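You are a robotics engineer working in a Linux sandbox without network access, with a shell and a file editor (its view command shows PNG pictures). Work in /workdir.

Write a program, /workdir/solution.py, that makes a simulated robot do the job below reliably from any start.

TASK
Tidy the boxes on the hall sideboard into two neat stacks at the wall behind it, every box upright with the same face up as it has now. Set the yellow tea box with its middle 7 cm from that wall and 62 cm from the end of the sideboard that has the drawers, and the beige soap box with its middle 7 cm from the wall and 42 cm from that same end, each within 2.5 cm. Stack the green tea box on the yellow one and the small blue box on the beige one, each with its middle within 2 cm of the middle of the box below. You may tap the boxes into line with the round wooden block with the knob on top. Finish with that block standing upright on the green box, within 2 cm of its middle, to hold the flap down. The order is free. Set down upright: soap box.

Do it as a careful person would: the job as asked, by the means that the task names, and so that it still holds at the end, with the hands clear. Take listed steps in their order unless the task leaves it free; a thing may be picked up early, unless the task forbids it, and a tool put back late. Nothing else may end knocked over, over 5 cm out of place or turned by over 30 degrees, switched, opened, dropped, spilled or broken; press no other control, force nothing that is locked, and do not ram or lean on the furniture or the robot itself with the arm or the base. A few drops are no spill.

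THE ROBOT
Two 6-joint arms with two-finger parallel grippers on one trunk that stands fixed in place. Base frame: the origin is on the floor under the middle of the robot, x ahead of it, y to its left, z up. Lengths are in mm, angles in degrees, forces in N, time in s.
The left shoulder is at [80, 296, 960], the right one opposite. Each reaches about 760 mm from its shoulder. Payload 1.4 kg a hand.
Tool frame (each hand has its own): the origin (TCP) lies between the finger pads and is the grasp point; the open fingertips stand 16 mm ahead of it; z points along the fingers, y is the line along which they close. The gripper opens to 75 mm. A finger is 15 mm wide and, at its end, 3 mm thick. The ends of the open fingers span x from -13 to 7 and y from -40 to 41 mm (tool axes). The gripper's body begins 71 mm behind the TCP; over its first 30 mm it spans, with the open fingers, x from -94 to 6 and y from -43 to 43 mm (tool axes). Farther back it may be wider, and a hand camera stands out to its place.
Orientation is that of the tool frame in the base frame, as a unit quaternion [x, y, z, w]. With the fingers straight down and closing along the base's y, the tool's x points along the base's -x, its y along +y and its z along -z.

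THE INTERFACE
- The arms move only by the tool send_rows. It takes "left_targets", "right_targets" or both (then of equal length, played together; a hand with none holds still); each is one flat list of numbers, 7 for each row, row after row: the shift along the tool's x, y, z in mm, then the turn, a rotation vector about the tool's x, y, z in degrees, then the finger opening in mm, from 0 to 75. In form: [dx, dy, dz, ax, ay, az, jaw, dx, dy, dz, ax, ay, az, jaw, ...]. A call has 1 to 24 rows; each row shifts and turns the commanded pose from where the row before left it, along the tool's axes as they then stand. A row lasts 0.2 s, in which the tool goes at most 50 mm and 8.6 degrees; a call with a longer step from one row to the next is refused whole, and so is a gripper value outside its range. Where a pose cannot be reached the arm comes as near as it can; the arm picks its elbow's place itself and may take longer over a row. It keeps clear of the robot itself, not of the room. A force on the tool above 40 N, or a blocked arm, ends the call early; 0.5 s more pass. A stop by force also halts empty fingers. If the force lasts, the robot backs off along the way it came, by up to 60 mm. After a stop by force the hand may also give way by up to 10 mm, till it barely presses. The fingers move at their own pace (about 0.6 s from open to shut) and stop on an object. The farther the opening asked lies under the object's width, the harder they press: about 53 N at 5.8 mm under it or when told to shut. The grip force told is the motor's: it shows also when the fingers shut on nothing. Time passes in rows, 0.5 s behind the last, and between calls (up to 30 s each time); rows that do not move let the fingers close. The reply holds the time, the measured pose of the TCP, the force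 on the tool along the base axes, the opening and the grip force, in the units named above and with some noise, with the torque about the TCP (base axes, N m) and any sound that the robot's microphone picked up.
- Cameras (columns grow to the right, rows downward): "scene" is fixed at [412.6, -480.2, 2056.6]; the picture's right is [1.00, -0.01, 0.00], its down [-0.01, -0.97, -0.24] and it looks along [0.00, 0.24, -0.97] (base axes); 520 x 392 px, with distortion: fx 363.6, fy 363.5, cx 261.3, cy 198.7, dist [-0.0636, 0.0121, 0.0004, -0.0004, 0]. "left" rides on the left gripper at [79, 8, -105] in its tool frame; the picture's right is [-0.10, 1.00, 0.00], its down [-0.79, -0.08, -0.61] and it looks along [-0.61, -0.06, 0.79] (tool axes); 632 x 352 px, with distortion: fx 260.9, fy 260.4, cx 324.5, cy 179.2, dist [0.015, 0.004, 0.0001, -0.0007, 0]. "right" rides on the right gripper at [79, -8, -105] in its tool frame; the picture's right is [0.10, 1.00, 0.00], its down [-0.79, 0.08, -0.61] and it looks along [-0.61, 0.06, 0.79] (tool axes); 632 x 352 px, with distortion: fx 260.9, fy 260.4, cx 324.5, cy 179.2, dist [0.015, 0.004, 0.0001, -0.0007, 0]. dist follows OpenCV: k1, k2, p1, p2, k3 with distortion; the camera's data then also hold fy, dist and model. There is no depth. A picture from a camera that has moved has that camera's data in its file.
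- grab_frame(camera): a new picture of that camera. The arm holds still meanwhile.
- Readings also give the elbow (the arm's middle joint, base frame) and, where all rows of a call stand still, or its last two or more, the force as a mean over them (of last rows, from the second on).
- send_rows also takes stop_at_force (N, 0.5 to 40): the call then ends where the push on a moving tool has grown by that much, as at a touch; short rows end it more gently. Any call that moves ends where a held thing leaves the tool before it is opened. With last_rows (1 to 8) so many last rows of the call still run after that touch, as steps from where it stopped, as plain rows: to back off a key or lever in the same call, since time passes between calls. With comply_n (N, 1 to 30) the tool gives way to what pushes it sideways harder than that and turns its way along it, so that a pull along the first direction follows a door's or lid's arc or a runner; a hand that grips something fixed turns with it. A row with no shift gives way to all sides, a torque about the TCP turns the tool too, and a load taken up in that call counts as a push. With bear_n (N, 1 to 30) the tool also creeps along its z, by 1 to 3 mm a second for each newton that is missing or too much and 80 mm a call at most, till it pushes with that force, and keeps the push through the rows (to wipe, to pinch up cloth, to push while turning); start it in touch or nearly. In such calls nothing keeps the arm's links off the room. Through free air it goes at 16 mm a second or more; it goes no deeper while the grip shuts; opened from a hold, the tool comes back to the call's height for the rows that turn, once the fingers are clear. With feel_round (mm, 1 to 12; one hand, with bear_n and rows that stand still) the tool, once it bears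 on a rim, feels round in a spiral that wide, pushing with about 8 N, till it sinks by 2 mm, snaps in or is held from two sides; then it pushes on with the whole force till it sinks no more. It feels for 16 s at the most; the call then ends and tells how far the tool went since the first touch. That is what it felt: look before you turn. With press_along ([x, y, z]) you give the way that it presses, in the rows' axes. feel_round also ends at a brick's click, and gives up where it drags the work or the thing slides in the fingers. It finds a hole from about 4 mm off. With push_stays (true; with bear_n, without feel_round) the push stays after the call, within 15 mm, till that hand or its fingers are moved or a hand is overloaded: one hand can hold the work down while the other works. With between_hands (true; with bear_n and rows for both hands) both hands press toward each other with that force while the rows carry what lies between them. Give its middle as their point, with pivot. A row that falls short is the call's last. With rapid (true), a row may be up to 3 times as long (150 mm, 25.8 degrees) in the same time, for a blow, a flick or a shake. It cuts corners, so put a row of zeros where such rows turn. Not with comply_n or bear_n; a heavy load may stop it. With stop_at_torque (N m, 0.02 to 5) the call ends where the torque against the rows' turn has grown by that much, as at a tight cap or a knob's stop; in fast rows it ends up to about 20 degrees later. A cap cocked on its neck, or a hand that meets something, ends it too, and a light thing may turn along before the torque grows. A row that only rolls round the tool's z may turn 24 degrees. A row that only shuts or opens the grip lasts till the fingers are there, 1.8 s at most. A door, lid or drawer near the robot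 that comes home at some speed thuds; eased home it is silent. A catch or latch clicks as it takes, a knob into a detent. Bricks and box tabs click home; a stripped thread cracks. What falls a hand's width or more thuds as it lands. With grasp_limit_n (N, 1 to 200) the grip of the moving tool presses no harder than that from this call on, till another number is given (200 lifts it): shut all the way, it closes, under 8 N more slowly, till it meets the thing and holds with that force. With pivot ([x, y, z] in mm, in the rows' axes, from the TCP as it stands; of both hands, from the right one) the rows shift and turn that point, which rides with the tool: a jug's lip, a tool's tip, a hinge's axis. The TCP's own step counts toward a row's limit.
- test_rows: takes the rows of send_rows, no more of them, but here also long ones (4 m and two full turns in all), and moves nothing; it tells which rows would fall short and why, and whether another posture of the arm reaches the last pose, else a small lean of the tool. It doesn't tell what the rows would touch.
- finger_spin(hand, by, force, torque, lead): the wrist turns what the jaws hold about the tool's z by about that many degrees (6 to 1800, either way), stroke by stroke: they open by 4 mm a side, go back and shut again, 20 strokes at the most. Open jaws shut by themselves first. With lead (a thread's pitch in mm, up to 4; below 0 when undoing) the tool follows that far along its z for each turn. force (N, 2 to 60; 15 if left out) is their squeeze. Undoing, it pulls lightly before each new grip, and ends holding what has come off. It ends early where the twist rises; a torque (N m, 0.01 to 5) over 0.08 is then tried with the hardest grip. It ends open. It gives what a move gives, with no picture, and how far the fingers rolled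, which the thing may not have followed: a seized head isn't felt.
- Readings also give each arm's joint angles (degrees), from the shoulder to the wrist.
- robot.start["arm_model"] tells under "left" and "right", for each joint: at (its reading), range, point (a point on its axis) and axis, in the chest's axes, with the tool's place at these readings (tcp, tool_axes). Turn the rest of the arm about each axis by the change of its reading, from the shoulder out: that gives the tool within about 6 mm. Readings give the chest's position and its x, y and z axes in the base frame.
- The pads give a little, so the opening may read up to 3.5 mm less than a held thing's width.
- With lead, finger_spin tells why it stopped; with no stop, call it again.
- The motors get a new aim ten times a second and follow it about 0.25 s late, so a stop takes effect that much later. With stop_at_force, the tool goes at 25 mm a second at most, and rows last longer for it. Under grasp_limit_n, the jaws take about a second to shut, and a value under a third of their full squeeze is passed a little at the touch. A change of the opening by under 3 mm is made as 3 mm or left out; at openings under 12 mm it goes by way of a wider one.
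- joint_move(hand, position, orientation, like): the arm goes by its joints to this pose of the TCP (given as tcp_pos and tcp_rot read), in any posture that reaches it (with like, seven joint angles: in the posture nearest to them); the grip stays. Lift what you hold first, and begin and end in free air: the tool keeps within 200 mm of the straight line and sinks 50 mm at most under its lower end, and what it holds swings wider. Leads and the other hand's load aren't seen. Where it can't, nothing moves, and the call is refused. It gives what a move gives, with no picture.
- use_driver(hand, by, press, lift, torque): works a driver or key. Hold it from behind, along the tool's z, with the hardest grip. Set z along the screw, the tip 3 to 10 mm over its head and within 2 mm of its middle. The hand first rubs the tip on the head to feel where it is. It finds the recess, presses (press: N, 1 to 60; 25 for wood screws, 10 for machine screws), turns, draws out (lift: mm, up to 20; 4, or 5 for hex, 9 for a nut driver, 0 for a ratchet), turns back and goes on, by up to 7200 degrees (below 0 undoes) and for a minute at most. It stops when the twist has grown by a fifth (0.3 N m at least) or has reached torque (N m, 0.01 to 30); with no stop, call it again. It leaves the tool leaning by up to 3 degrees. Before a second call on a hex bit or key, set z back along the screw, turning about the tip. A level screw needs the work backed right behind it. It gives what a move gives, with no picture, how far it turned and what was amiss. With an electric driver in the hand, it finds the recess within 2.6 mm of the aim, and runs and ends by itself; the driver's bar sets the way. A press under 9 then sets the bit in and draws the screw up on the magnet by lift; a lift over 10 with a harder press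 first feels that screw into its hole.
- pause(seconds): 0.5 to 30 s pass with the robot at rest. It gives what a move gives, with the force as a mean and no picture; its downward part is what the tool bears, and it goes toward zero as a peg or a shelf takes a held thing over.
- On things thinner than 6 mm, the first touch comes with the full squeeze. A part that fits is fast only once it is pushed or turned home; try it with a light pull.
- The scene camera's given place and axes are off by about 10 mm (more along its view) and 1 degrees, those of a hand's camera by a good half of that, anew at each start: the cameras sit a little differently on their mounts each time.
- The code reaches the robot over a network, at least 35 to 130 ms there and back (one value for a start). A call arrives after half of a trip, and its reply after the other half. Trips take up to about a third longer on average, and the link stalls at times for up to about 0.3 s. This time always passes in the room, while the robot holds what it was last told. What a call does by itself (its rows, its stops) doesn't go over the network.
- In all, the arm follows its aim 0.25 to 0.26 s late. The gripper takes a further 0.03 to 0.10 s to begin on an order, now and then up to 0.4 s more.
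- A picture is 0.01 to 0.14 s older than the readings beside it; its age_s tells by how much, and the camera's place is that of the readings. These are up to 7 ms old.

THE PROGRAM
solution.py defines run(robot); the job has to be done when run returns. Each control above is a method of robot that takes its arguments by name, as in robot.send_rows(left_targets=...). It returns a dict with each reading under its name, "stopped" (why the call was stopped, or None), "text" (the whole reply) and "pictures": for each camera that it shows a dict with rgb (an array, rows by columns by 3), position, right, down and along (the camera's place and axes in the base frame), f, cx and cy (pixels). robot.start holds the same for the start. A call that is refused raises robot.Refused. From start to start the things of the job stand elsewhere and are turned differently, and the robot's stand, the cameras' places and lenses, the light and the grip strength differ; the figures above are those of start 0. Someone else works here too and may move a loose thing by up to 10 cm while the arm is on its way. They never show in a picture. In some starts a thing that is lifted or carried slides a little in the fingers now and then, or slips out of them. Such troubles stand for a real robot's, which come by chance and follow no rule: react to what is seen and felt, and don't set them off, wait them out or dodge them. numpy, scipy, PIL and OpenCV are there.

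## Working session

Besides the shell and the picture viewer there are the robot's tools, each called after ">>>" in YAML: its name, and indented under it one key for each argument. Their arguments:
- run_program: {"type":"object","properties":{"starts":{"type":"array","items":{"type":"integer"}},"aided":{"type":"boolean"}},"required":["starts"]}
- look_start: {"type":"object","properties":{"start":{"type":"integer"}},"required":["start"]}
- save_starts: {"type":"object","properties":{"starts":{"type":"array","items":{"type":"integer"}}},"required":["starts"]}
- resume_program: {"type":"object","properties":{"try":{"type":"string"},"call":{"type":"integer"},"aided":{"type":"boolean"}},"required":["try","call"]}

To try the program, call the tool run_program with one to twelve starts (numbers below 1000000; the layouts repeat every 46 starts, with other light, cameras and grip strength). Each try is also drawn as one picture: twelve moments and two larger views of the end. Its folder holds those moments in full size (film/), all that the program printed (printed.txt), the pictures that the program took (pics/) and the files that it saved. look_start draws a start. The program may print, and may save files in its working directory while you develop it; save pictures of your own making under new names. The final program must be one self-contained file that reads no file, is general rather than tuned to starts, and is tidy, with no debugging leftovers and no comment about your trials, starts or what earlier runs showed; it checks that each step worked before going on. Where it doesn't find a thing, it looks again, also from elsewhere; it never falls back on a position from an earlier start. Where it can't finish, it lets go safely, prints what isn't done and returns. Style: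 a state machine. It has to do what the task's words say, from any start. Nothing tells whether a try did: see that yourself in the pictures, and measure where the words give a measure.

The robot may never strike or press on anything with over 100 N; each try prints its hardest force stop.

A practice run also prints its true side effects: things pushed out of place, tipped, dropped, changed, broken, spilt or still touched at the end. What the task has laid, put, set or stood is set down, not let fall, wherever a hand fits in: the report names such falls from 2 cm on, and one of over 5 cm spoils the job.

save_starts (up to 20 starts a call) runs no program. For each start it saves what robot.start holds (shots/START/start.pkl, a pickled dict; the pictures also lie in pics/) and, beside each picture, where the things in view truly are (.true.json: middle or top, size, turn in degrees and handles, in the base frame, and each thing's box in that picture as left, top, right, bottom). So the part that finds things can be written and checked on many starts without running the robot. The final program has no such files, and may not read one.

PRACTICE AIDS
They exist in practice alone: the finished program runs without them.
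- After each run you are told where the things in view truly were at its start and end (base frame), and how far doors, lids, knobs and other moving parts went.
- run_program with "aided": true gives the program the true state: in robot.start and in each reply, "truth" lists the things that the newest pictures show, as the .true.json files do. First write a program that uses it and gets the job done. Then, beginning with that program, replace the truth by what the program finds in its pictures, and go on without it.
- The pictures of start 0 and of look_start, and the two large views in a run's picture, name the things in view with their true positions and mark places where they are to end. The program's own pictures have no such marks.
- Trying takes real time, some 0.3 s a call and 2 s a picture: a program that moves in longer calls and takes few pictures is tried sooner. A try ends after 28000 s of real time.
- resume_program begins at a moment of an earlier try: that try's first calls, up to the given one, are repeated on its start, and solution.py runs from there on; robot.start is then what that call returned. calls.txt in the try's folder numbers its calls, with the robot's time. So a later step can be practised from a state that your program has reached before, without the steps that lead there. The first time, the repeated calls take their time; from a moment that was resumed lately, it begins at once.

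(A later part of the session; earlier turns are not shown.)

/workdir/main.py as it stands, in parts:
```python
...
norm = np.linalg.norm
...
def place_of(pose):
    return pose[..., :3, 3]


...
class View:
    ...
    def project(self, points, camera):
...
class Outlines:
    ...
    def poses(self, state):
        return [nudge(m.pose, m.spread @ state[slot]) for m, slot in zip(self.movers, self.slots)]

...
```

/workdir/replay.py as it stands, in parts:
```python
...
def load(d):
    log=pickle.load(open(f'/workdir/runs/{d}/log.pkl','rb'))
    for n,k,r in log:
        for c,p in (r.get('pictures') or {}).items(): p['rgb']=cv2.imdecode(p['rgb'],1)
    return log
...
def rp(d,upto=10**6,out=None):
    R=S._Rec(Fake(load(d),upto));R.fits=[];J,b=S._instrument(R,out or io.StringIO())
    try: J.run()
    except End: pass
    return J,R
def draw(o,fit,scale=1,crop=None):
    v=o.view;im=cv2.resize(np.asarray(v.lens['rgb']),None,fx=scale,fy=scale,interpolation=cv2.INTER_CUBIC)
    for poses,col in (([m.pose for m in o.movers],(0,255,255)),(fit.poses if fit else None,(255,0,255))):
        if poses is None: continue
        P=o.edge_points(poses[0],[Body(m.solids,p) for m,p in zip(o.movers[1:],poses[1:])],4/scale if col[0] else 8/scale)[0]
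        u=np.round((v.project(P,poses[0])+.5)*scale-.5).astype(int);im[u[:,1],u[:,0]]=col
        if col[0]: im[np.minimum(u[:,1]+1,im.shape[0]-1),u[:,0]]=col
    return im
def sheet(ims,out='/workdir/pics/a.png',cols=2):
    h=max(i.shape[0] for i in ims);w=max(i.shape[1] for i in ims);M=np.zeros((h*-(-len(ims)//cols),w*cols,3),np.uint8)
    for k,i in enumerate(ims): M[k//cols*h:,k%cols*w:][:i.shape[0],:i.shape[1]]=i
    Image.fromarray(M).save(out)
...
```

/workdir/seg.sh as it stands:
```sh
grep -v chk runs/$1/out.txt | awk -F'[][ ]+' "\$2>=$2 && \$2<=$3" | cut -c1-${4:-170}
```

```bash
cd /workdir && export OMP_NUM_THREADS=1; for s in 30 20; do echo == $s; awk -F'[][ ]+' '$2>=7 && $2<=33' runs/014_start$s/out.txt | grep -E "chk|SURV" | head -14 | cut -c1-250; done; echo == 23;  awk -F'[][ ]+' '$2>=243 && $2<=243' runs/014_start23/out.txt | cut -c1-250; python - <<'E'
from replay import *
ims=[]
for d,c in (('014_start30',7),('014_start20',7),('014_start23',243),('014_start29',167)):
    log=load(d)
    while log[c][1].get('camera')!='scene': c-=1
    im=log[c][2]['pictures']['scene']['rgb'];ims.append(cv2.resize(im[0:200,200:420],None,fx=3,fy=3,interpolation=cv2.INTER_CUBIC))
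sheet(ims)
E
```

```text
== 30
[  7  13.4]    chk blue 0.39 [453.7 384.8 890. ]
[  7  13.4]    chk blue 0.3 [454.8 321.2 890. ]
[  7  13.4]    chk gree 0.56 [428.9  16.7 890. ]
[  7  13.4]    chk gree 0.65 [494.8  16.4 890. ]
[  7  13.4]    chk gree 0.41 [486.8  45.2 890. ]
[  7  13.4]    chk yell 0.58 [432.4 -77.2 890. ]
[  7  13.4]    chk yell 0.6 [499.8 -78.  890. ]
[  7  13.4]    chk yell 0.48 [404.2 -76.9 890. ]
[  7  13.4]    chk soap 0.54 [363.2 212.2 890. ]
[  7  13.4]    chk soap 0.49 [363.8 239.2 890. ]
[  7  13.4]    chk soap 0.49 [363.1 184.2 890. ]
[  7  13.4]    chk bloc 0.49 [365.5 205.  890. ]
[  7  13.4]    chk bloc 0.44 [365.4 232.5 890. ]
[  7  13.4]    chk bloc 0.43 [365.2 179.3 890. ]
== 20
[  7  13.0]    chk blue 0.46 [473.1 236.9 890. ]
[  7  13.0]    chk blue 0.53 [471.3 288.7 890. ]
[  7  13.0]    chk blue 0.2 [509.  282.6 890. ]
[  7  13.0]    chk gree 0.61 [463.5 -41.5 890. ]
[  7  13.0]    chk gree 0.46 [512.8 -12.5 890. ]
[  7  13.0]    chk yell 0.63 [ 518.1 -203.6  890. ]
[  7  13.0]    chk yell 0.5 [ 502.3 -233.5  890. ]
[  7  13.0]    chk soap 0.6 [363.2  25.3 890. ]
[  7  13.0]    chk soap 0.64 [566.3 208.6 890. ]
[  7  13.0]    chk soap 0.39 [388.3 -41.2 890. ]
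[  7  13.0]    chk bloc 0.51 [367.5  62.4 890. ]
[  7  13.0]    chk bloc 0.47 [367.2 146.3 890. ]
[  7  13.0]    chk bloc 0.34 [ 367.6 -136.5  890. ]
[  7  13.0]    chk bloc 0.38 [367.6 -77.2 890. ]
== 23
[243 408.2]    chk bloc None [708.    0.2 890. ]
[243 408.2]    chk bloc 0.4 [ 356.7 -218.3  890. ]
[243 408.2]    chk bloc 0.4 [ 355.5 -250.   890. ]
[243 408.2]    chk bloc 0.3 [ 704.8  -11.4 1034. ]
[243 408.2]    chk bloc 0.29 [ 633.1  -46.1 1034. ]
[243 408.2]    chk gree 0.46 [679.1 -40.6 962. ]
[243 408.2]    chk gree 0.21 [656.   -2.8 890. ]
[243 408.2]    chk gree 0.33 [688.4  -4.  890. ]
[243 408.2]    chk gree 0.13 [624.6  -2.7 890. ]
[243 408.2]    chk gree 0.1 [608.5 -28.9 890. ]
[243 408.2]    chk gree 0.34 [635.  -49.6 962. ]
[243 408.2]    chk gree 0.39 [632.5 -27.3 962. ]
[243 408.2]    chk gree 0.46 [678.5 -40.7 962. ]
[243 408.2]    chk gree 0.34 [658.3 -71.3 962. ]
[243 408.2]    chk yell 0.3 [678.3 -37.6 890. ]
[243 408.2]    chk soap None [675.4 159.3 890. ]
[243 408.2]    chk gree 0.37 [651.  -27.7 890. ]
[243 408.2]    chk gree 0.4 [647.9  -3.8 890. ]
[243 408.2]    chk gree 0.22 [625.1 -15.  890. ]
[243 408.2]    chk gree 0.47 [693.4 -16.9 890. ]
[243 408.2] SURVEY -> SEARCH soap e[ 2.3 -0.9  0. ] y0 tilt 0/0 | blue e[ 0.2 -1.1  0. ] y-1 tilt 0/0 | yell NONE | gree NONE | bloc e[  47.7   61.3 -144. ] y0 tilt 0/0
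```

View /workdir/pics/a.png

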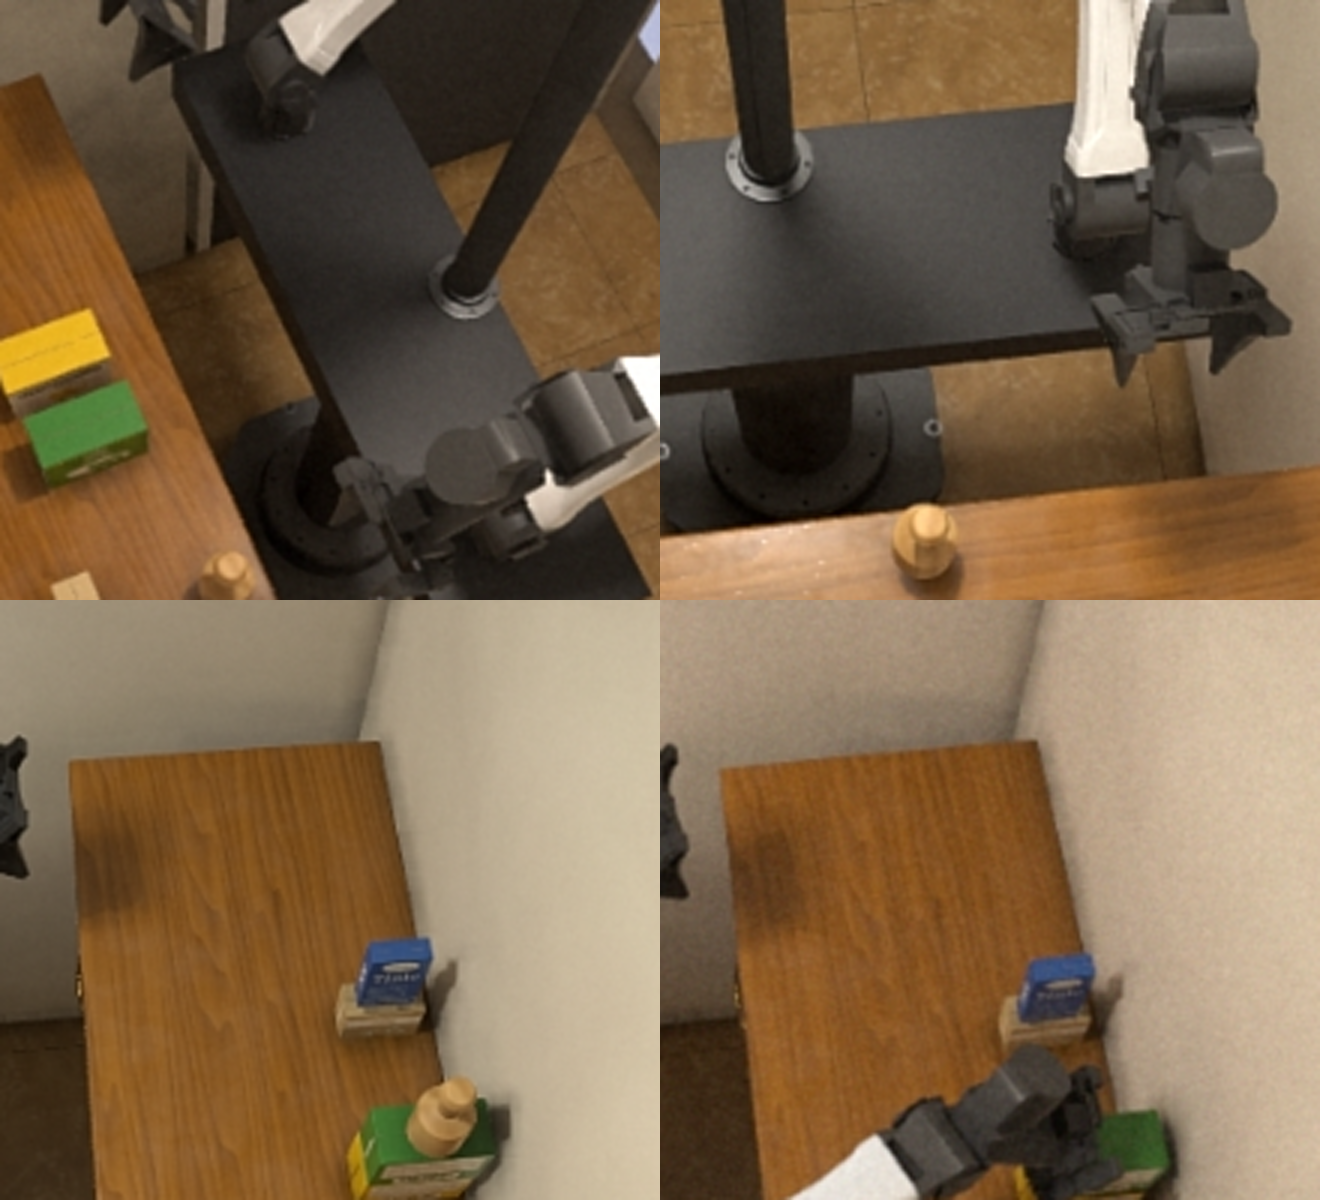

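```bash
cd /workdir && export OMP_NUM_THREADS=1; grep -E "SURVEY ->" runs/014_start30/out.txt | head -3 | cut -c1-250;  grep -E "SURVEY ->" runs/014_start20/out.txt | head -2| cut -c1-250; awk -F'[][ ]+' '$2>=7 && $2<=7' runs/014_start30/out.txt | grep chk | tail -n +15;  awk -F'[][ ]+' '$2>=32 && $2<=32' runs/014_start30/out.txt | grep chk; echo; awk -F'[][ ]+' '$2>=227 && $2<=242' runs/014_start23/out.txt | cut -c1-200 | tail -32; echo; ./seg.sh 014_start29 150 174 230
```

```text
[  7  13.4] SURVEY -> SEARCH soap e[-0.4  1.3  0. ] y-1 tilt 0/0 | blue e[-1.7  0.8  0. ] y-3 tilt 0/0 | yell e[-0.8  0.8  0. ] y-0 tilt 0/0 | gree e[-1.1  0.8  0. ] y-0 tilt 0/0 | bloc NONE
[ 32  49.8] SURVEY -> SEARCH soap e[-0.3  1.3  0. ] y-1 tilt 0/0 | blue e[-1.6  1.   0. ] y-3 tilt 0/0 | yell e[-0.8  0.8  0. ] y0 tilt 0/0 | gree e[-1.   0.8  0. ] y-0 tilt 0/0 | bloc NONE
[ 49  73.5] SURVEY -> SEARCH soap e[-0.3  1.3  0. ] y-1 tilt 0/0 | blue e[-1.7  0.9  0. ] y-3 tilt 0/0 | yell e[-0.8  0.8  0. ] y-0 tilt 0/0 | gree e[-0.9  0.8  0. ] y-0 tilt 0/0 | bloc NONE
[  7  13.0] SURVEY -> SEARCH soap e[-1.7  0.4  0. ] y-0 tilt 0/0 | blue e[-2.1 -0.2  0. ] y2 tilt 0/0 | yell e[-2.5 -0.6  0. ] y0 tilt 0/0 | gree e[-3.1 -0.1  0. ] y-0 tilt 0/0 | bloc NONE
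[ 26  40.8] SURVEY -> CHOOSE soap e[-1.6  0.5  0. ] y-0 tilt 0/0 | blue e[-2.1 -0.   0. ] y2 tilt 0/0 | yell e[-2.5 -0.7  0. ] y0 tilt 0/0 | gree e[-3.1 -0.1  0. ] y-0 tilt 0/0 | bloc e[-2.  -0.2  0. ] y-0 tilt 0/0
[  7  13.4]    chk bloc 0.39 [366.2 262.8 890. ]
[ 32  49.8]    chk bloc 0.54 [378.6 228.8 890. ]
[ 32  49.8]    chk bloc 0.47 [365.5 204.2 890. ]
[ 32  49.8]    chk bloc 0.46 [365.8 232.1 890. ]
[ 32  49.8]    chk bloc 0.48 [365.2 162.7 890. ]
[ 32  49.8]    chk bloc 0.47 [365.7 257.8 890. ]
[ 32  49.8]    chk blue 0.38 [453.5 384.6 890. ]
[ 32  49.8]    chk blue 0.31 [453.5 322.8 890. ]
[ 32  49.8]    chk bloc 0.47 [365.5 204.2 890. ]
[ 32  49.8]    chk bloc 0.46 [365.8 232.1 890. ]
[ 32  49.8]    chk bloc 0.48 [365.2 162.7 890. ]
[ 32  49.8]    chk bloc 0.47 [365.7 257.8 890. ]

[227 383.0]    held sc0.47 n207 [ 2.2 -0.3 -0.   1.2  1.6 -0.2]
[228 383.0]    chk yell None [677.2 -38.9 890. ]
[228 383.0]    chk soap None [675.3 159.5 890. ]
[228 383.0]    loc r sc0.89 n141 soap0.90 blue0.89 yell0.86 gree0.86 e[-1.1 -1.4  0.7] y0 tilt 2/1
[228 383.0]    chk bloc None [ 398.1 -138.9  908.3]
[230 390.9]    go r 26 [ 599.8  -61.3 1129.4] err [-0.6  1.6  3.7] F [0.0, -0.4, -2.7] w 33.0 22.7
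[230 390.9] CARRY -> CARRY True e[-202.3  -76.9 -146.8] y0 tilt 2/2 [ 680.1  -40.4 1034. ] grip[ 0.2 -0.3 73.8] p10
[231 390.9]    held sc0.45 n180 [-0.4  0.3 -0.2 -0.2  0.2 -0.2]
[232 390.9]    chk yell None [676.9 -39.1 890. ]
[232 390.9]    chk soap None [675.4 159.3 890. ]
[232 390.9]    loc r sc0.63 n23  e[ 0.2 -1.   0.8] y0 tilt 1/2
[232 390.9]    chk bloc None [ 599.5  -61.4 1055.8]
[233 394.5]    go r 8 [ 677.7  -40.9 1130.2] err [-2.2 -0.5  4.9] F [-7.8, -3.2, -4.3] w 33.0 22.6
[233 394.5] CARRY -> CARRY True e[-77.8 -23.   -0.2] y0 tilt 1/2 [ 680.1  -40.4 1034. ] grip[-0.2  0.  73.5] p11
[234 394.5]    held sc0.62 n195 [ 0.  -0.1  0.   0.2 -0.  -0.3]
[235 394.5]    chk gree None [680.1 -40.4 962. ]
[235 394.5]    chk yell None [676.9 -39.1 890. ]
[235 394.5]    chk soap None [675.4 159.3 890. ]
[235 394.5]    loc r nofit  e[-0.1 -2.2  1. ] y0 tilt 0/2
[235 394.5]    chk bloc None [ 677.1  -40.9 1057. ]
[235 394.5] CARRY -> SET_DOWN True e[-0.1 -2.2  1. ] y0 tilt 0/2 [ 680.1  -40.4 1034. ] grip[-0.2 -0.1 73.6] p11
[236 397.9]    go r 7 [ 680.1  -41.2 1112.6] err [ 0.2 -0.6  1.2] F [5.0, 2.4, 0.5] w 33.0 22.9
[237 399.6]    go r 5 [ 681.4  -39.6 1108.4] err [1.5 0.9 2.9] F [-2.6, -0.1, -1.2] w 32.9 22.4
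[237 399.6] SET_DOWN -> RELEASE 
[238 400.8]    go r 2 [ 681.2  -40.  1107.1] err [1.3 0.5 1.6] F [4.1, 1.3, 1.2] w 68.0 0.0
[239 403.2]    go r 9 [ 625.7  -56.5 1112.6] err [ 1.4 -1.1 -5.7] F [1.3, -0.6, 0.4] w 68.0 0.0
[240 403.2]    loc r sc0.77 n98 blue0.84 bloc0.80 e[ 2.4 -0.9  0. ] y0 tilt 0/0
[240 403.2] RELEASE -> WITHDRAW 
[241 407.4]    go r 16 [ 268.6 -283.2 1079.4] err [-0.6  0.2  0. ] F [-0.9, 0.7, -2.0] w 68.0 0.0
[242 408.2] WITHDRAW -> SURVEY 

[150 249.1]    go r 11 [422.9 112.8 926.1] err [-0.2  1.5  2.2] F [1.5, 4.9, 1.7] w 74.8 0.0
[151 249.1]    loc r sc0.91 n214 yell0.79 gree0.95 bloc0.82 e[ 2. -0.  0.] y-0 tilt 0/0
[152 251.7]    go r 2 [423.9 112.4 926.2] err [0.  1.7 1.5] F [0.4, -0.2, 1.1] w 60.8 13.7
[152 251.7] GRASP -> LIFT 
[153 253.5]    go r 6 [423.  111.7 937.4] err [-0.7 -0.5 -6.9] F [2.5, 4.5, -0.7] w 60.8 13.8
[153 253.5] LIFT -> CARRY 
[154 253.5]    held sc0.23 n380 [-1.1 -0.3 -0.8 -0.1  0.8  0.4]
[155 253.5]    loc r sc0.86 n122 yell0.77 bloc0.83 e[3.2 0.5 1.3] y-0 tilt 1/1
[155 253.5]    correct [-0.2  0.5  0. ]
[157 262.1]    go r 26 [ 495.5  -62.5 1014.5] err [-1.4 -0.7 -1.6] F [-1.5, -1.2, 0.1] w 60.8 14.4
[157 262.1] CARRY -> CARRY True e[-67.  173.7 -81.2] y-1 tilt 1/1 [656.3 -60.  962. ] grip[-14.2  -0.3  36. ] p31
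[158 262.1]    held sc0.63 n308 [ 0.   0.1  0.2  0.  -0.2  0.2]
[159 262.1]    loc r sc0.74 n226 soap0.57 blue0.91 yell0.64 bloc0.63 e[ 5.5 -0.2 -3.9] y-0 tilt 1/1
[159 262.1]    correct [-0.4 -0.3  0. ]
[160 266.8]    go r 11 [ 642.2  -61.2 1020.3] err [-0.9 -0.9  4.2] F [-3.4, -2.6, -1.5] w 60.8 13.7
[160 266.8] CARRY -> CARRY True e[-147.     0.1   -1.9] y-0 tilt 0/1 [657.2 -60.1 962. ] grip[-14.2  -0.1  36.2] p30
[161 266.8]    held sc0.39 n187 [ 0.  -0.  -0.1 -0.   0.1 -0.1]
[162 266.8]    loc r sc0.85 n107 soap0.68 blue0.88 yell0.92 e[2.4 0.5 0.2] y-0 tilt 0/1
[162 266.8]    correct [-0.7 -1.   0. ]
[162 266.8] CARRY -> SET_DOWN True e[ 2.3 -1.1  1.7] y-0 tilt 0/1 [657.2 -60.5 962. ] grip[-14.2  -0.2  36.1] p31
[163 271.0]    go r 7 [ 643.   -60.1 1001.9] err [ 0.1  0.7 -0.2] F [9.0, 4.5, 1.1] w 60.8 13.7
[164 272.6]    go r 5 [645.9 -60.3 999.1] err [2.6 0.4 3.1] F [8.3, 5.4, 4.1] w 60.8 14.1
[164 272.6] SET_DOWN -> RELEASE 
[165 273.8]    go r 2 [644.5 -61.3 997.4] err [ 1.4 -0.5  1.3] F [1.1, 0.4, 0.3] w 74.8 0.0
[166 276.8]    go r 12 [ 558.9  -64.  1044.2] err [ 0.6 -1.2 -4.2] F [4.3, 2.5, 1.0] w 74.8 0.0
[167 276.8]    loc r sc0.85 n269 soap0.58 blue0.95 yell0.84 gree0.96 e[ 1.2 -0.6  0. ] y0 tilt 0/0
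[167 276.8] RELEASE -> WITHDRAW 
[168 280.8]    go r 15 [ 257.5 -297.4 1063. ] err [ 0.1 -0.8 -0.3] F [0.7, 0.6, 0.8] w 74.8 0.1
[169 281.6] WITHDRAW -> SURVEY 
[170 281.6] SURVEY -> CHOOSE soap e[2.4 0.6 0. ] y-0 tilt 0/0 | blue e[1.2 0.5 0. ] y-0 tilt 0/0 | yell e[2. 0. 0.] y-1 tilt 0/0 | gree e[ 1.4 -0.4  0. ] y1 tilt 0/0 | bloc e[ 0.6 -0.5  0. ] y-0 tilt 0/0
[170 281.6] CHOOSE -> APPROACH bloc:r p15 b0 h78 s0 [497.9  15.8 890. ]>[ 655.6  -61.2 1034. ] z93 c11
[171 296.0]    go r 15 [460.7 -24.7 991.5] err [ 4.  -0.2  8.1] F [-1.3, -0.7, 0.2] w 68.8 0.0
[173 296.0]    loc r sc0.63 n338 soap0.33 blue0.90 yell0.70 gree0.85 bloc0.20 e[ 1.6 49.5 22. ] y0 tilt 0/90
[173 296.0] APPROACH -> WITHDRAW 
[174 300.3]    go r 14 [ 258.7 -296.6 1065.8] err [1.1 0.4 2.6] F [-0.3, 0.0, -0.9] w 68.8 0.2
```

```bash
cd /workdir && export OMP_NUM_THREADS=1; python - <<'E'
from replay import *
log=load('014_start29');ims=[]
for c in (170,172):
    im=log[c][2]['pictures']['scene']['rgb'];ims.append(cv2.resize(im[90:270,180:420],None,fx=2.6,fy=2.6,interpolation=cv2.INTER_CUBIC))
    print([t for t in log[c][2]['truth'] if 'grat' in t['name']])
ims.append(log[173][2]['pictures']['right']['rgb'])
print(log[171][2]['text'][-700:])
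log=load('014_start25')
print(log[34][2]['text'][-500:])
for c in range(35,45):
    if log[c][1].get('camera')=='scene':
        ims.append(log[c][2]['pictures']['scene']['rgb']);print([t for t in log[c][2]['truth'] if 'grat' in t['name']]);break
sheet(ims)
E
./seg.sh 014_start25 19 36 200; ./seg.sh 014_start21 196 212 220
```

```text
[{'name': 'grater pusher', 'centre': [517.0, 16.0, 941.0], 'size': [58.0, 58.0, 102.0], 'yaw': -112.0, 'tilt': 0, 'foot_top_z': [890.0, 992.0], 'handles': [[517.0, 16.0, 970.0]]}]
[{'name': 'grater pusher', 'centre': [516.0, -34.0, 919.0], 'size': [58.0, 58.0, 102.0], 'yaw': 170.0, 'tilt': 90, 'foot_top_z': [885.0, 953.0], 'handles': [[521.0, -6.0, 919.0]]}]
 0.907, -0.002, 0.422]
left_contact_force: [0.6, 0.4, -0.1]
left_torque: [0.04, -0.01, -0.05]
left_grip_width: 74.8
left_grip_force: 0.1
left_joint angles: [-0.2, -44.5, 0.0, 121.1, 53.5, 89.7, -0.1]
left_elbow: [-104.9, 299.2, 1147.9]
right_tcp_pos: [470.7, -18.7, 1009.7]
right_tcp_rot: [-0.293, 0.708, 0.216, 0.605]
right_contact_force: [-1.3, -0.7, 0.2]
right_torque: [0.02, -0.16, -0.05]
right_grip_width: 68.8
right_grip_force: 0.0
right_joint angles: [31.3, 7.0, 0.0, 126.9, -33.8, 79.4, -4.7]
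right_elbow: [104.8, -272.9, 1222.0]
right joints allow a turn about the tool's z of: [120.0, -110.0]
chest position: [0.1, 0.1, 960.0]
chest axes: [[1.0, 0.0, 0.0], [0.0, 1.0, 0.0], [0.0, 0.0, 1.0]]
906, 0.001, 0.424]
right_contact_force: [0.8, -1.5, 1.0]
right_torque: [0.0, -0.02, 0.03]
right_grip_width: 75.0
right_grip_force: 0.1
right_joint angles: [-0.1, -44.5, 0.0, 121.3, 53.0, 89.9, 0.0]
right_elbow: [-105.0, -300.0, 1148.1]
left joints allow a turn about the tool's z of: [100.0, -140.0]
chest position: [0.0, 0.1, 960.0]
chest axes: [[1.0, 0.0, 0.0], [0.0, 1.0, 0.0], [0.0, 0.0, 1.0]]
stopped in row 7 (left hand): the held thing left the tool; the commanded pose is now the measured one
[{'name': 'grater pusher', 'centre': [601.0, 161.0, 919.0], 'size': [58.0, 58.0, 102.0], 'yaw': 107.0, 'tilt': 90, 'foot_top_z': [878.0, 960.0], 'handles': [[629.0, 170.0, 919.0]]}]
[ 19  30.2]    loc r sc0.86 n406 soap0.89 blue0.76 yell0.92 gree0.87 bloc0.62 [  0.4   0.4  -0.7  -0.9   0.   -1.8 -10.4  -6.   -1.    1.1  -1.8  -2.8   7.8  -0.3   0.9   0.3  -0.4  -0.4]
[ 20  33.2]    go r 10 [ 268.4 -308.9 1080.7] err [ 1.9 -1.1  0.1] F [-0.1, -1.2, -1.4] w 75.0 0.1
[ 21  34.0] CALIBRATE -> SURVEY 
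[ 22  34.0] SURVEY -> CHOOSE soap e[0.3 1.1 0. ] y-1 tilt 0/0 | blue e[1.1 1.5 0. ] y-1 tilt 0/0 | yell e[-0.3 -0.3  0. ] y0 tilt 0/0 | gree e[0.3 1.  0. ] y-1 tilt 0/0 | bloc e[0.1 2.2 0. ] y0 tilt 0
[ 22  34.0] CHOOSE -> APPROACH bloc:l p42 b0 h72 s-0 [497.1 125.  890. ]>[ 400.9 -105.2  890. ] z93 c17
[ 23  43.0]    go l 11 [ 461.2  160.9 1009.9] err [ 1.3 -0.5  1.1] F [0.8, -0.8, -1.1] w 68.1 0.0
[ 25  43.0]    loc l sc0.87 n563 soap0.94 blue0.89 yell0.83 gree0.90 bloc0.68 e[-1.4  1.6  0. ] y0 tilt 0/0
[ 26  45.7]    go l 5 [ 464.7  155.4 1002.2] err [0.  0.9 1.4] F [-0.1, 1.3, 0.8] w 68.1 0.0
[ 27  45.7]    loc l sc0.87 n552 soap0.92 blue0.84 yell0.87 gree0.89 bloc0.71 e[-1.6  1.5  0. ] y0 tilt 0/0
[ 27  45.7] APPROACH -> GRASP 
[ 28  48.5]    go l 9 [494.4 124.9 961.9] err [-1.   0.5 -0.1] F [0.3, 0.1, -0.6] w 68.1 0.1
[ 29  48.5]    loc l sc0.77 n400 soap0.85 yell0.75 gree0.94 bloc0.61 e[-1.9  1.3  0. ] y0 tilt 0/0
[ 30  51.7]    go l 2 [495.4 125.6 962. ] err [-0.1  0.9  0.6] F [-3.9, 1.3, 0.4] w 32.2 26.6
[ 30  51.7] GRASP -> LIFT 
[ 31  53.5]    go l 6 [495.8 125.7 977.4] err [ 0.6  0.1 -2.5] F [-0.1, 0.1, -1.9] w 32.2 25.7
[ 31  53.5] LIFT -> CARRY 
[ 32  53.5]    held sc0.50 n216 [ 1.4  0.8  0.1 -0.8 -0.8 -0.9]
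[ 33  53.5]    loc l sc0.89 n294 soap0.83 yell0.90 gree0.89 e[-2.4  2.4  0.8] y-0 tilt 1/1
[ 35  59.3]    go l 2 [ 498.   125.3 1057.6] err [-0.1 -0.4 -0.2] F [0.1, -0.1, -0.6] w 74.5 0.1
[ 36  62.5]    go l 13 [ 460.6  162.8 1155. ] err [ 0.9 -0.2  2.6] F [-2.2, -0.5, -2.0] w 74.5 0.1
[ 36  62.5] RECOVER -> UNFOLD 
[196 320.9]    loc r sc0.87 n380 soap0.75 blue0.89 yell0.94 gree0.91 bloc0.74 e[-2.  -0.1  0. ] y0 tilt 0/0
[197 323.2]    go r 5 [381.2  67.1 981.8] err [-0.7  0.5  1.4] F [0.3, 1.2, 0.4] w 68.5 0.0
[198 323.2]    loc r sc0.88 n390 soap0.69 blue0.94 yell0.88 gree0.95 bloc0.79 e[-0.6  0.2  0. ] y0 tilt 0/0
[198 323.2] APPROACH -> GRASP 
[199 325.7]    go r 8 [429.5  66.8 970.3] err [-0.1  1.6  2.4] F [0.0, 0.5, -0.1] w 68.5 0.0
[200 325.7]    loc r sc0.83 n360 soap0.79 blue0.92 yell0.91 gree0.87 bloc0.67 e[0.1 0.5 0. ] y0 tilt 0/0
[201 328.8]    go r 2 [429.5  65.4 969.8] err [-0.1  0.5  1.8] F [1.1, 1.5, 1.3] w 33.3 21.9
[201 328.8] GRASP -> LIFT 
[202 330.6]    go r 6 [429.   67.  984.8] err [-0.5  1.7 -2.9] F [-1.1, -2.6, -2.8] w 33.3 21.5
[202 330.6] LIFT -> CARRY 
[203 330.6]    held sc0.28 n186 [ 1.4 -0.3 -1.  -0.4  1.7 -0.1]
[204 330.6]    loc r sc0.95 n225 blue0.91 yell0.95 gree0.94 e[-0.9  0.4  0.1] y0 tilt 1/0
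[206 337.1]    go r 2 [ 396.    15.9 1000.3] err [-0.1  0.3 -0.1] F [0.2, 0.0, 0.2] w 75.1 0.1
[207 339.9]    go r 11 [ 329.6    0.4 1065. ] err [-0.1 -1.5 -2.8] F [-1.2, -2.8, -1.9] w 75.1 0.1
[207 339.9] RECOVER -> UNFOLD 
[208 341.3]    go l 4 [ 267.5  317.7 1058.9] err [ 0.5  0.3 -0.8] F [1.0, 1.4, 2.0] w 75.1 0.1
[210 345.2]    go r 13 [ 265.6 -281.9 1069.8] err [ 0.2 -0.7 -0. ] F [0.1, -0.1, -0.7] w 75.1 0.1
[211 346.0] UNFOLD -> SURVEY 
[212 346.0] SURVEY -> CHOOSE soap e[1.9 0.4 0. ] y2 tilt 0/0 | blue e[ 0.4 -0.6  0. ] y-1 tilt 0/0 | yell e[ 0.7 -0.9  0. ] y-0 tilt 0/0 | gree e[ 1.3 -1.8  0. ] y1 tilt 0/0 | bloc e[-0.6 -1.5  0. ] y0 tilt 0/0
[212 346.0] CHOOSE -> APPROACH bloc:r p12 b0 h72 s-0 [413.7  38.4 890. ]>[ 662.6  -42.8 1034. ] z18 c9
```

View /workdir/pics/a.png

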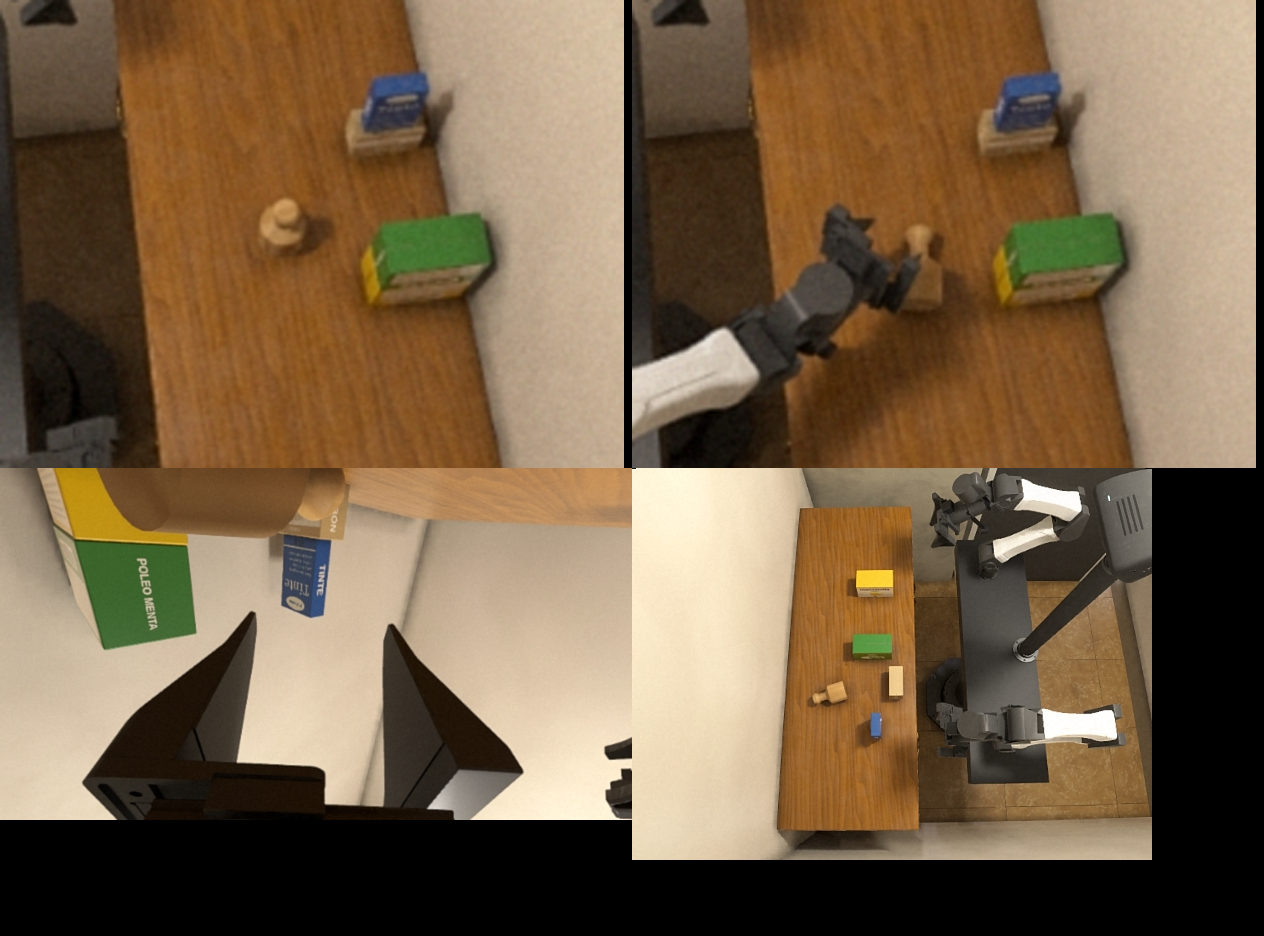

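```bash
cd /workdir && export OMP_NUM_THREADS=1; cat > moves.py <<'E'
import pickle,glob,sys,numpy as np
np.set_printoptions(precision=0,suppress=True)
N={'laun':'soap','dye ':'blue','camo':'yell','mint':'gree','grat':'bloc'}
for d in sorted(sum((glob.glob(f'runs/{p}_start*/log.pkl') for p in sys.argv[1:]),[])):
    log=pickle.load(open(d,'rb'));last={};tcp=[];shut=[]
    for i,(n,k,r) in enumerate(log):
        if 'left_tcp_pos' in r: P=np.array([r['left_tcp_pos'],r['right_tcp_pos']]);g=max(r['left_grip_force'],r['right_grip_force'])>5
        tcp.append(P);shut.append(g)
        if n not in('grab_frame','start'): continue
        for t in r.get('truth') or []:
            m=N.get(t['name'][:4])
            if not m: continue
            c=np.array(t['centre'])
            if m in last:
                j,c0,y0=last[m]
                near=min(np.linalg.norm(tcp[q]-c0,axis=1).min() for q in range(j,i+1))
                held=any(shut[q] and min(np.linalg.norm(tcp[q]-cc,axis=1).min() for cc in (c0,c))<70 for q in range(j,i+1))
                if np.linalg.norm(c-c0)>8 and not held:
                    print(d[5:-8],m,j,i,c0,c-c0,'yaw',t['yaw']-y0,'tilt',t['tilt'],'dist',[round(np.linalg.norm(tcp[q]-c0,axis=1).min()) for q in range(j,i+1)],'shut',any(shut[j:i+1]))
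            last[m]=(i,c,t['yaw'])
E
python moves.py 010 011 012 013 014
```

```text
010_start13 soap 26 31 [439.  51. 920.] [-67.  -1.   0.] yaw 0.0 tilt 0 dist [115, 112, 113, 112, 116, 116] shut True
010_start2 bloc 37 39 [397. -88. 941.] [-14. -70.   0.] yaw -6.0 tilt 0 dist [121, 281, 281] shut False
012_start1 soap 125 127 [683. 241. 920.] [21. -1.  0.] yaw -1.0 tilt 0 dist [140, 107, 107] shut True
012_start5 soap 22 24 [390. 254. 920.] [-16. -85.   0.] yaw 0.0 tilt 0 dist [198, 70, 70] shut False
014_start18 soap 20 22 [523. 173. 920.] [-61.  56.   0.] yaw 0.0 tilt 0 dist [319, 75, 75] shut False
014_start22 yell 176 179 [676.  36. 926.] [ -8. -16.   0.] yaw -342.0 tilt 0 dist [337, 172, 185, 185] shut True
014_start22 bloc 194 196 [353. 127. 941.] [ 19. -61.   0.] yaw 2.0 tilt 0 dist [232, 64, 64] shut False
014_start28 bloc 20 22 [467. -24. 941.] [-4. 85.  0.] yaw 5.0 tilt 0 dist [362, 117, 117] shut False
014_start29 bloc 170 172 [517.  16. 941.] [ -1. -50. -22.] yaw 282.0 tilt 90 dist [397, 90, 90] shut False
```

```bash
cd /workdir && export OMP_NUM_THREADS=1; F='go|held|CARRY|CHOOSE|SET_D'; ./seg.sh 014_start31 90 110 150 | grep -E "$F"; echo; ./seg.sh 014_start22 46 66 150| grep -E "$F|loc"|tail -16; echo; ./seg.sh 014_start22 165 190 150| grep -E "$F"|grep -v "0\.[0-9]$"; echo;  ./seg.sh 014_start21 143 160 150| grep -E "$F"|grep -v "0\.[0-9]$"; grep CHOOSE runs/012_start24/out.txt | sed -n 2,3p | cut -c1-140;  grep "APPROACH bloc" runs/014_start21/out.txt
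```

```text
[ 90 151.9]    go l 11 [ 391.5  264.9 1025. ] err [0.8 0.7 0. ] F [3.4, -0.2, 3.3] w 58.1 0.0
[ 92 154.6]    go l 8 [ 248.9  307.7 1087. ] err [-1.   1.4  0.6] F [0.2, -1.0, 1.5] w 58.1 0.0
[ 94 155.4] SURVEY -> CHOOSE soap e[-0.1  0.3  0. ] y-0 tilt 0/0 | blue e[1.3 0.  0. ] y-1 tilt 0/0 | yell e[ 0.5 -0.3  0. ] y0 tilt 0/0 | gree e[0.6 
[ 94 155.4] CHOOSE -> APPROACH blue:l p24 b18 h52 s-0 [439.1 263.9 890. ]>[661.7 145.1 950. ] z18 c3
[ 95 159.3]    go l 9 [365.4 265.2 964.4] err [-1.  -0.3 -1.9] F [-1.3, -0.1, -0.8] w 58.1 0.0
[ 98 162.0]    go l 5 [377.1 264.1 960.4] err [-0.6 -0.6 -1. ] F [4.8, -0.7, 0.7] w 58.1 0.0
[100 164.3]    go l 7 [421.  265.6 939.3] err [-0.5  1.1 -2.7] F [3.3, -0.2, 0.8] w 58.1 0.0
[102 166.6]    go l 6 [419.5 265.2 941.2] err [-1.6  0.1 -0.8] F [0.6, -1.3, 2.6] w 58.1 0.0
[103 169.8]    go l 2 [419.4 264.7 941.1] err [-1.6 -0.4 -0.9] F [0.5, -0.9, 0.4] w 25.2 13.5
[104 171.6]    go l 6 [419.7 264.9 960.1] err [0.3 0.1 1. ] F [-0.5, -0.6, 0.1] w 25.2 13.9
[104 171.6] LIFT -> CARRY 
[105 171.6]    held sc0.86 n119 [ 1.7 -0.1 14.4  0.3 -2.3 -0.2]
[107 177.8]    go l 19 [ 553.6  143.8 1033.7] err [ 0.6 -0.6  0.2] F [2.1, 0.1, 1.1] w 25.2 13.7
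[107 177.8] CARRY -> CARRY True e[-131.   120.9  -69.5] y3 tilt 2/9 [661.8 146.1 950. ] grip[-17.9  -0.1  65.5] p22
[108 177.8]    held sc0.79 n114 [ 0.2 -0.2  3.9  0.4 -2.  -0.2]
[110 181.9]    go l 8 [ 644.   145.2 1037.7] err [-0.2 -0.4  0.2] F [-1.2, 1.1, -0.1] w 25.2 13.3
[110 181.9] CARRY -> CARRY True e[-93.5   3.2  -2.8] y1 tilt 2/7 [661.8 146.1 950. ] grip[-17.7  -0.3  69.4] p20

[ 55  90.8]    go l 6 [581.1 242.3 933.7] err [ 0.1 -0.2 -4.2] F [4.2, -1.1, -0.9] w 41.8 27.5
[ 55  90.8] LIFT -> CARRY 
[ 56  90.8]    held sc0.65 n234 [-0.1  0.1 -1.   0.2  1.9  0.5]
[ 57  90.8]    loc l sc0.90 n88  e[1.9 2.7 2.4] y-0 tilt 1/1
[ 58  95.6]    go l 12 [661.1 239.3 956.8] err [ 6.4 -2.2 19.6] F [-2.1, 0.5, 0.7] w 41.8 26.1
[ 59  97.5]    go l 6 [661.7 238.6 956.1] err [ 7.  -2.9 18.9] F [-12.1, 1.3, -2.8] w 41.8 25.9
[ 59  97.5] CARRY -> CARRY True e[-65.4   5.7  13.4] y-0 tilt 1/0 [667.2 241.3 890. ] grip[-11.5   0.1  29.5] p44
[ 60  97.5]    held sc0.22 n177 [16.1  0.1 37.8 -0.2 -2.1  0.5]
[ 61  97.5]    loc l sc0.88 n75  e[ 0.4  2.4 -1. ] y-1 tilt 1/0
[ 61  97.5] CARRY -> SET_DOWN True e[1.2 2.4 0.5] y-1 tilt 1/0 [667.2 241.3 890. ] grip[ 4.6  0.2 67.3] p42
[ 62 101.1]    go l 6 [670.6 240.3 978.4] err [-0.6 -1.2  3.7] F [4.5, -0.9, -1.5] w 41.4 26.4
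[ 63 102.9]    go l 6 [671.2 241.4 959.8] err [-0.1 -0.1 -0.8] F [-5.3, 0.4, -3.4] w 41.4 25.8
[ 64 104.5]    go l 5 [670.9 241.  958.7] err [-0.8 -0.5  3.4] F [9.1, -2.0, 1.9] w 41.4 26.2
[ 64 104.5] SET_DOWN -> RELEASE 
[ 65 106.6]    go l 2 [670.9 241.  958.5] err [-0.8 -0.5  3.2] F [1.2, 0.4, -0.6] w 74.5 0.1
[ 66 108.9]    go l 8 [633.  240.3 984.1] err [ 0.9 -0.1 -5.6] F [0.9, 0.6, -0.8] w 74.5 0.0

[165 268.2] SURVEY -> CHOOSE soap e[2.8 0.9 0. ] y-0 tilt 0/0 | blue e[0.8 1.1 0. ] y2 tilt 0/0 | yell e[1.1 1.8 0. ] y1 tilt 0/0 | gree e[0.9 2.1 0. 
[165 268.2] CHOOSE -> APPROACH gree:l p21 b28 h34 s0 [451.1 270.4 890. ]>[668.3  39.  962. ] z93 c8
[173 283.3]    go l 2 [419.4 270.1 921.9] err [-0.2 -0.1  0.2] F [0.4, -1.2, 0.0] w 60.5 11.8
[174 285.1]    go l 6 [418.7 270.1 939.4] err [-0.7 -0.  -0.4] F [-0.8, 0.0, 0.1] w 60.5 11.9
[174 285.1] LIFT -> CARRY 
[175 285.1]    held sc0.31 n314 [-1.4 -0.   1.5  0.3  1.6 -1.1]
[178 294.5]    go l 30 [ 497.    40.5 1012.5] err [-0.9  2.4 -1.1] F [-5.3, 4.4, -2.9] w 60.5 13.3
[178 294.5] CARRY -> CARRY True e[-71.2 229.9 -29.4] y1 tilt 2/24 [671.9  38.  962. ] grip[-29.1  -0.   33.5] p23
[179 294.5]    held sc0.69 n343 [ -8.7   0.1  26.8   0.4 -22.8   1.5]
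[181 300.9]    go l 19 [ 490.1  -30.9 1041.7] err [-0.5  2.1  1.3] F [-0.9, 2.2, 0.2] w 60.5 13.5
[181 300.9] CARRY -> CARRY True e[ -3.8  58.3 -40. ] y-19 tilt 23/4 [665.   21.7 962. ] grip[-37.8   0.   60.4] p0
[182 300.9]    held sc0.42 n268 [ 0.7  0.3 -0.2 -0.3 -3.8 -0.3]
[184 305.4]    go l 11 [ 628.2   11.5 1039.9] err [-1.4  0.6 -0.3] F [-4.3, 3.6, -1.9] w 60.5 13.2
[184 305.4] CARRY -> CARRY True e[-138.5  -38.2    0.3] y1 tilt 4/0 [665.   21.7 962. ] grip[-37.1   0.3  60.2] p-3
[185 305.4]    held sc0.23 n238 [-0.5 -0.2  0.5  0.1  0.8  0.3]
[186 305.4] CARRY -> SET_DOWN True e[1.2 1.4 0.5] y-0 tilt 1/0 [665.   21.7 962. ] grip[-37.6   0.1  60.7] p-3
[187 309.2]    go l 6 [ 628.3   11.6 1026.2] err [-0.8  1.2 -0.5] F [1.8, -2.0, 0.4] w 60.5 12.9
[188 310.8]    go l 5 [ 628.2   11.1 1023.7] err [-0.9  0.6  3. ] F [0.6, -0.5, 0.4] w 60.5 13.1
[188 310.8] SET_DOWN -> RELEASE 

[143 226.6] SURVEY -> CHOOSE soap e[2.7 1.  0. ] y0 tilt 0/0 | blue e[ 0.5 -0.5  0. ] y-1 tilt 0/0 | yell e[ 0.4 -1.   0. ] y1 tilt 0/0 | gree e[-0.2 
[143 226.6] CHOOSE -> APPROACH yell:r p36 b28 h34 s-0 [ 471.6 -202.1  890. ]>[666.3 -43.1 890. ] z18 c3
[151 237.8]    go r 2 [ 443.8 -201.1  923.9] err [-0.1  0.6 -0.2] F [0.4, 0.7, -0.7] w 60.7 11.5
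[152 239.6] LIFT -> CARRY 
[153 239.6]    held sc0.62 n265 [-1.4  0.4 -1.  -0.4  2.2 -0.1]
[155 246.3] CARRY -> CARRY True e[-185.8 -154.2   18.5] y-1 tilt 2/0 [666.3 -43.1 890. ] grip[-30.4   0.4  33.6] p38
[156 246.3]    held sc0.72 n223 [ 7.3 -0.2 20.4 -0.1 -0.   0.6]
[157 246.3] CARRY -> SET_DOWN True e[ 1.7 -0.8  1.4] y-1 tilt 0/0 [666.3 -43.1 890. ] grip[-23.    0.1  53.9] p38
[158 249.7]    go r 5 [642.4 -43.2 966.7] err [-0.8 -0.3  4.8] F [-10.6, -5.9, -4.1] w 60.7 11.6
[159 251.6]    go r 7 [643.3 -42.8 945.5] err [ 0.2  0.1 -2.4] F [2.5, 2.3, -0.2] w 60.7 11.0
[160 253.0] SET_DOWN -> RELEASE 
[ 22  34.6] CHOOSE -> APPROACH blue:l p36 b10 h52 s-0 [494.8 122.8 890. ]>[450.6 -71.4 890. ] z18 c11
[ 60 107.9] SURVEY -> CHOOSE soap e[-1.1  2.   0. ] y0 tilt 0/0 | blue e[0.1 0.8 0. ] y1 tilt 0/0 | yell e[-1.6  0.7  0. ] y-0 tilt 0/0 | gr
[193 308.6] CHOOSE -> APPROACH bloc:r p15 b0 h78 s0 [429.9  63.1 890. ]>[ 658.4  -42.9 1034. ] z18 c10
[212 346.0] CHOOSE -> APPROACH bloc:r p12 b0 h72 s-0 [413.7  38.4 890. ]>[ 662.6  -42.8 1034. ] z18 c9
```

```bash
cd /workdir && export OMP_NUM_THREADS=1; cat > /tmp/b.py <<'E'
import sys,importlib
S=importlib.import_module('sol_014'); sys.modules['solution']=S
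from replay import *
J,R=rp('014_start21',200);ims=[]
for c in (196,198,200):
    o,fit=[f for f in R.fits if f[0]==c and f[1]=='loc'][0][2:]
    b=[i for i,m in enumerate(o.movers) if len(m.solids)==3][0]
    u=o.view.project(place_of(fit.poses[b])[None]+50*Z,fit.poses[0])[0].astype(int)
    im=draw(o,fit,3);y0=max(u[1]-130,0)*3;x0=(u[0]-70)*3
    ims.append(im[y0:y0+780,x0:x0+420])
sheet(ims,cols=3)
E
cp /tmp/b.py b.py; python b.py
```

```text
(no output)
```

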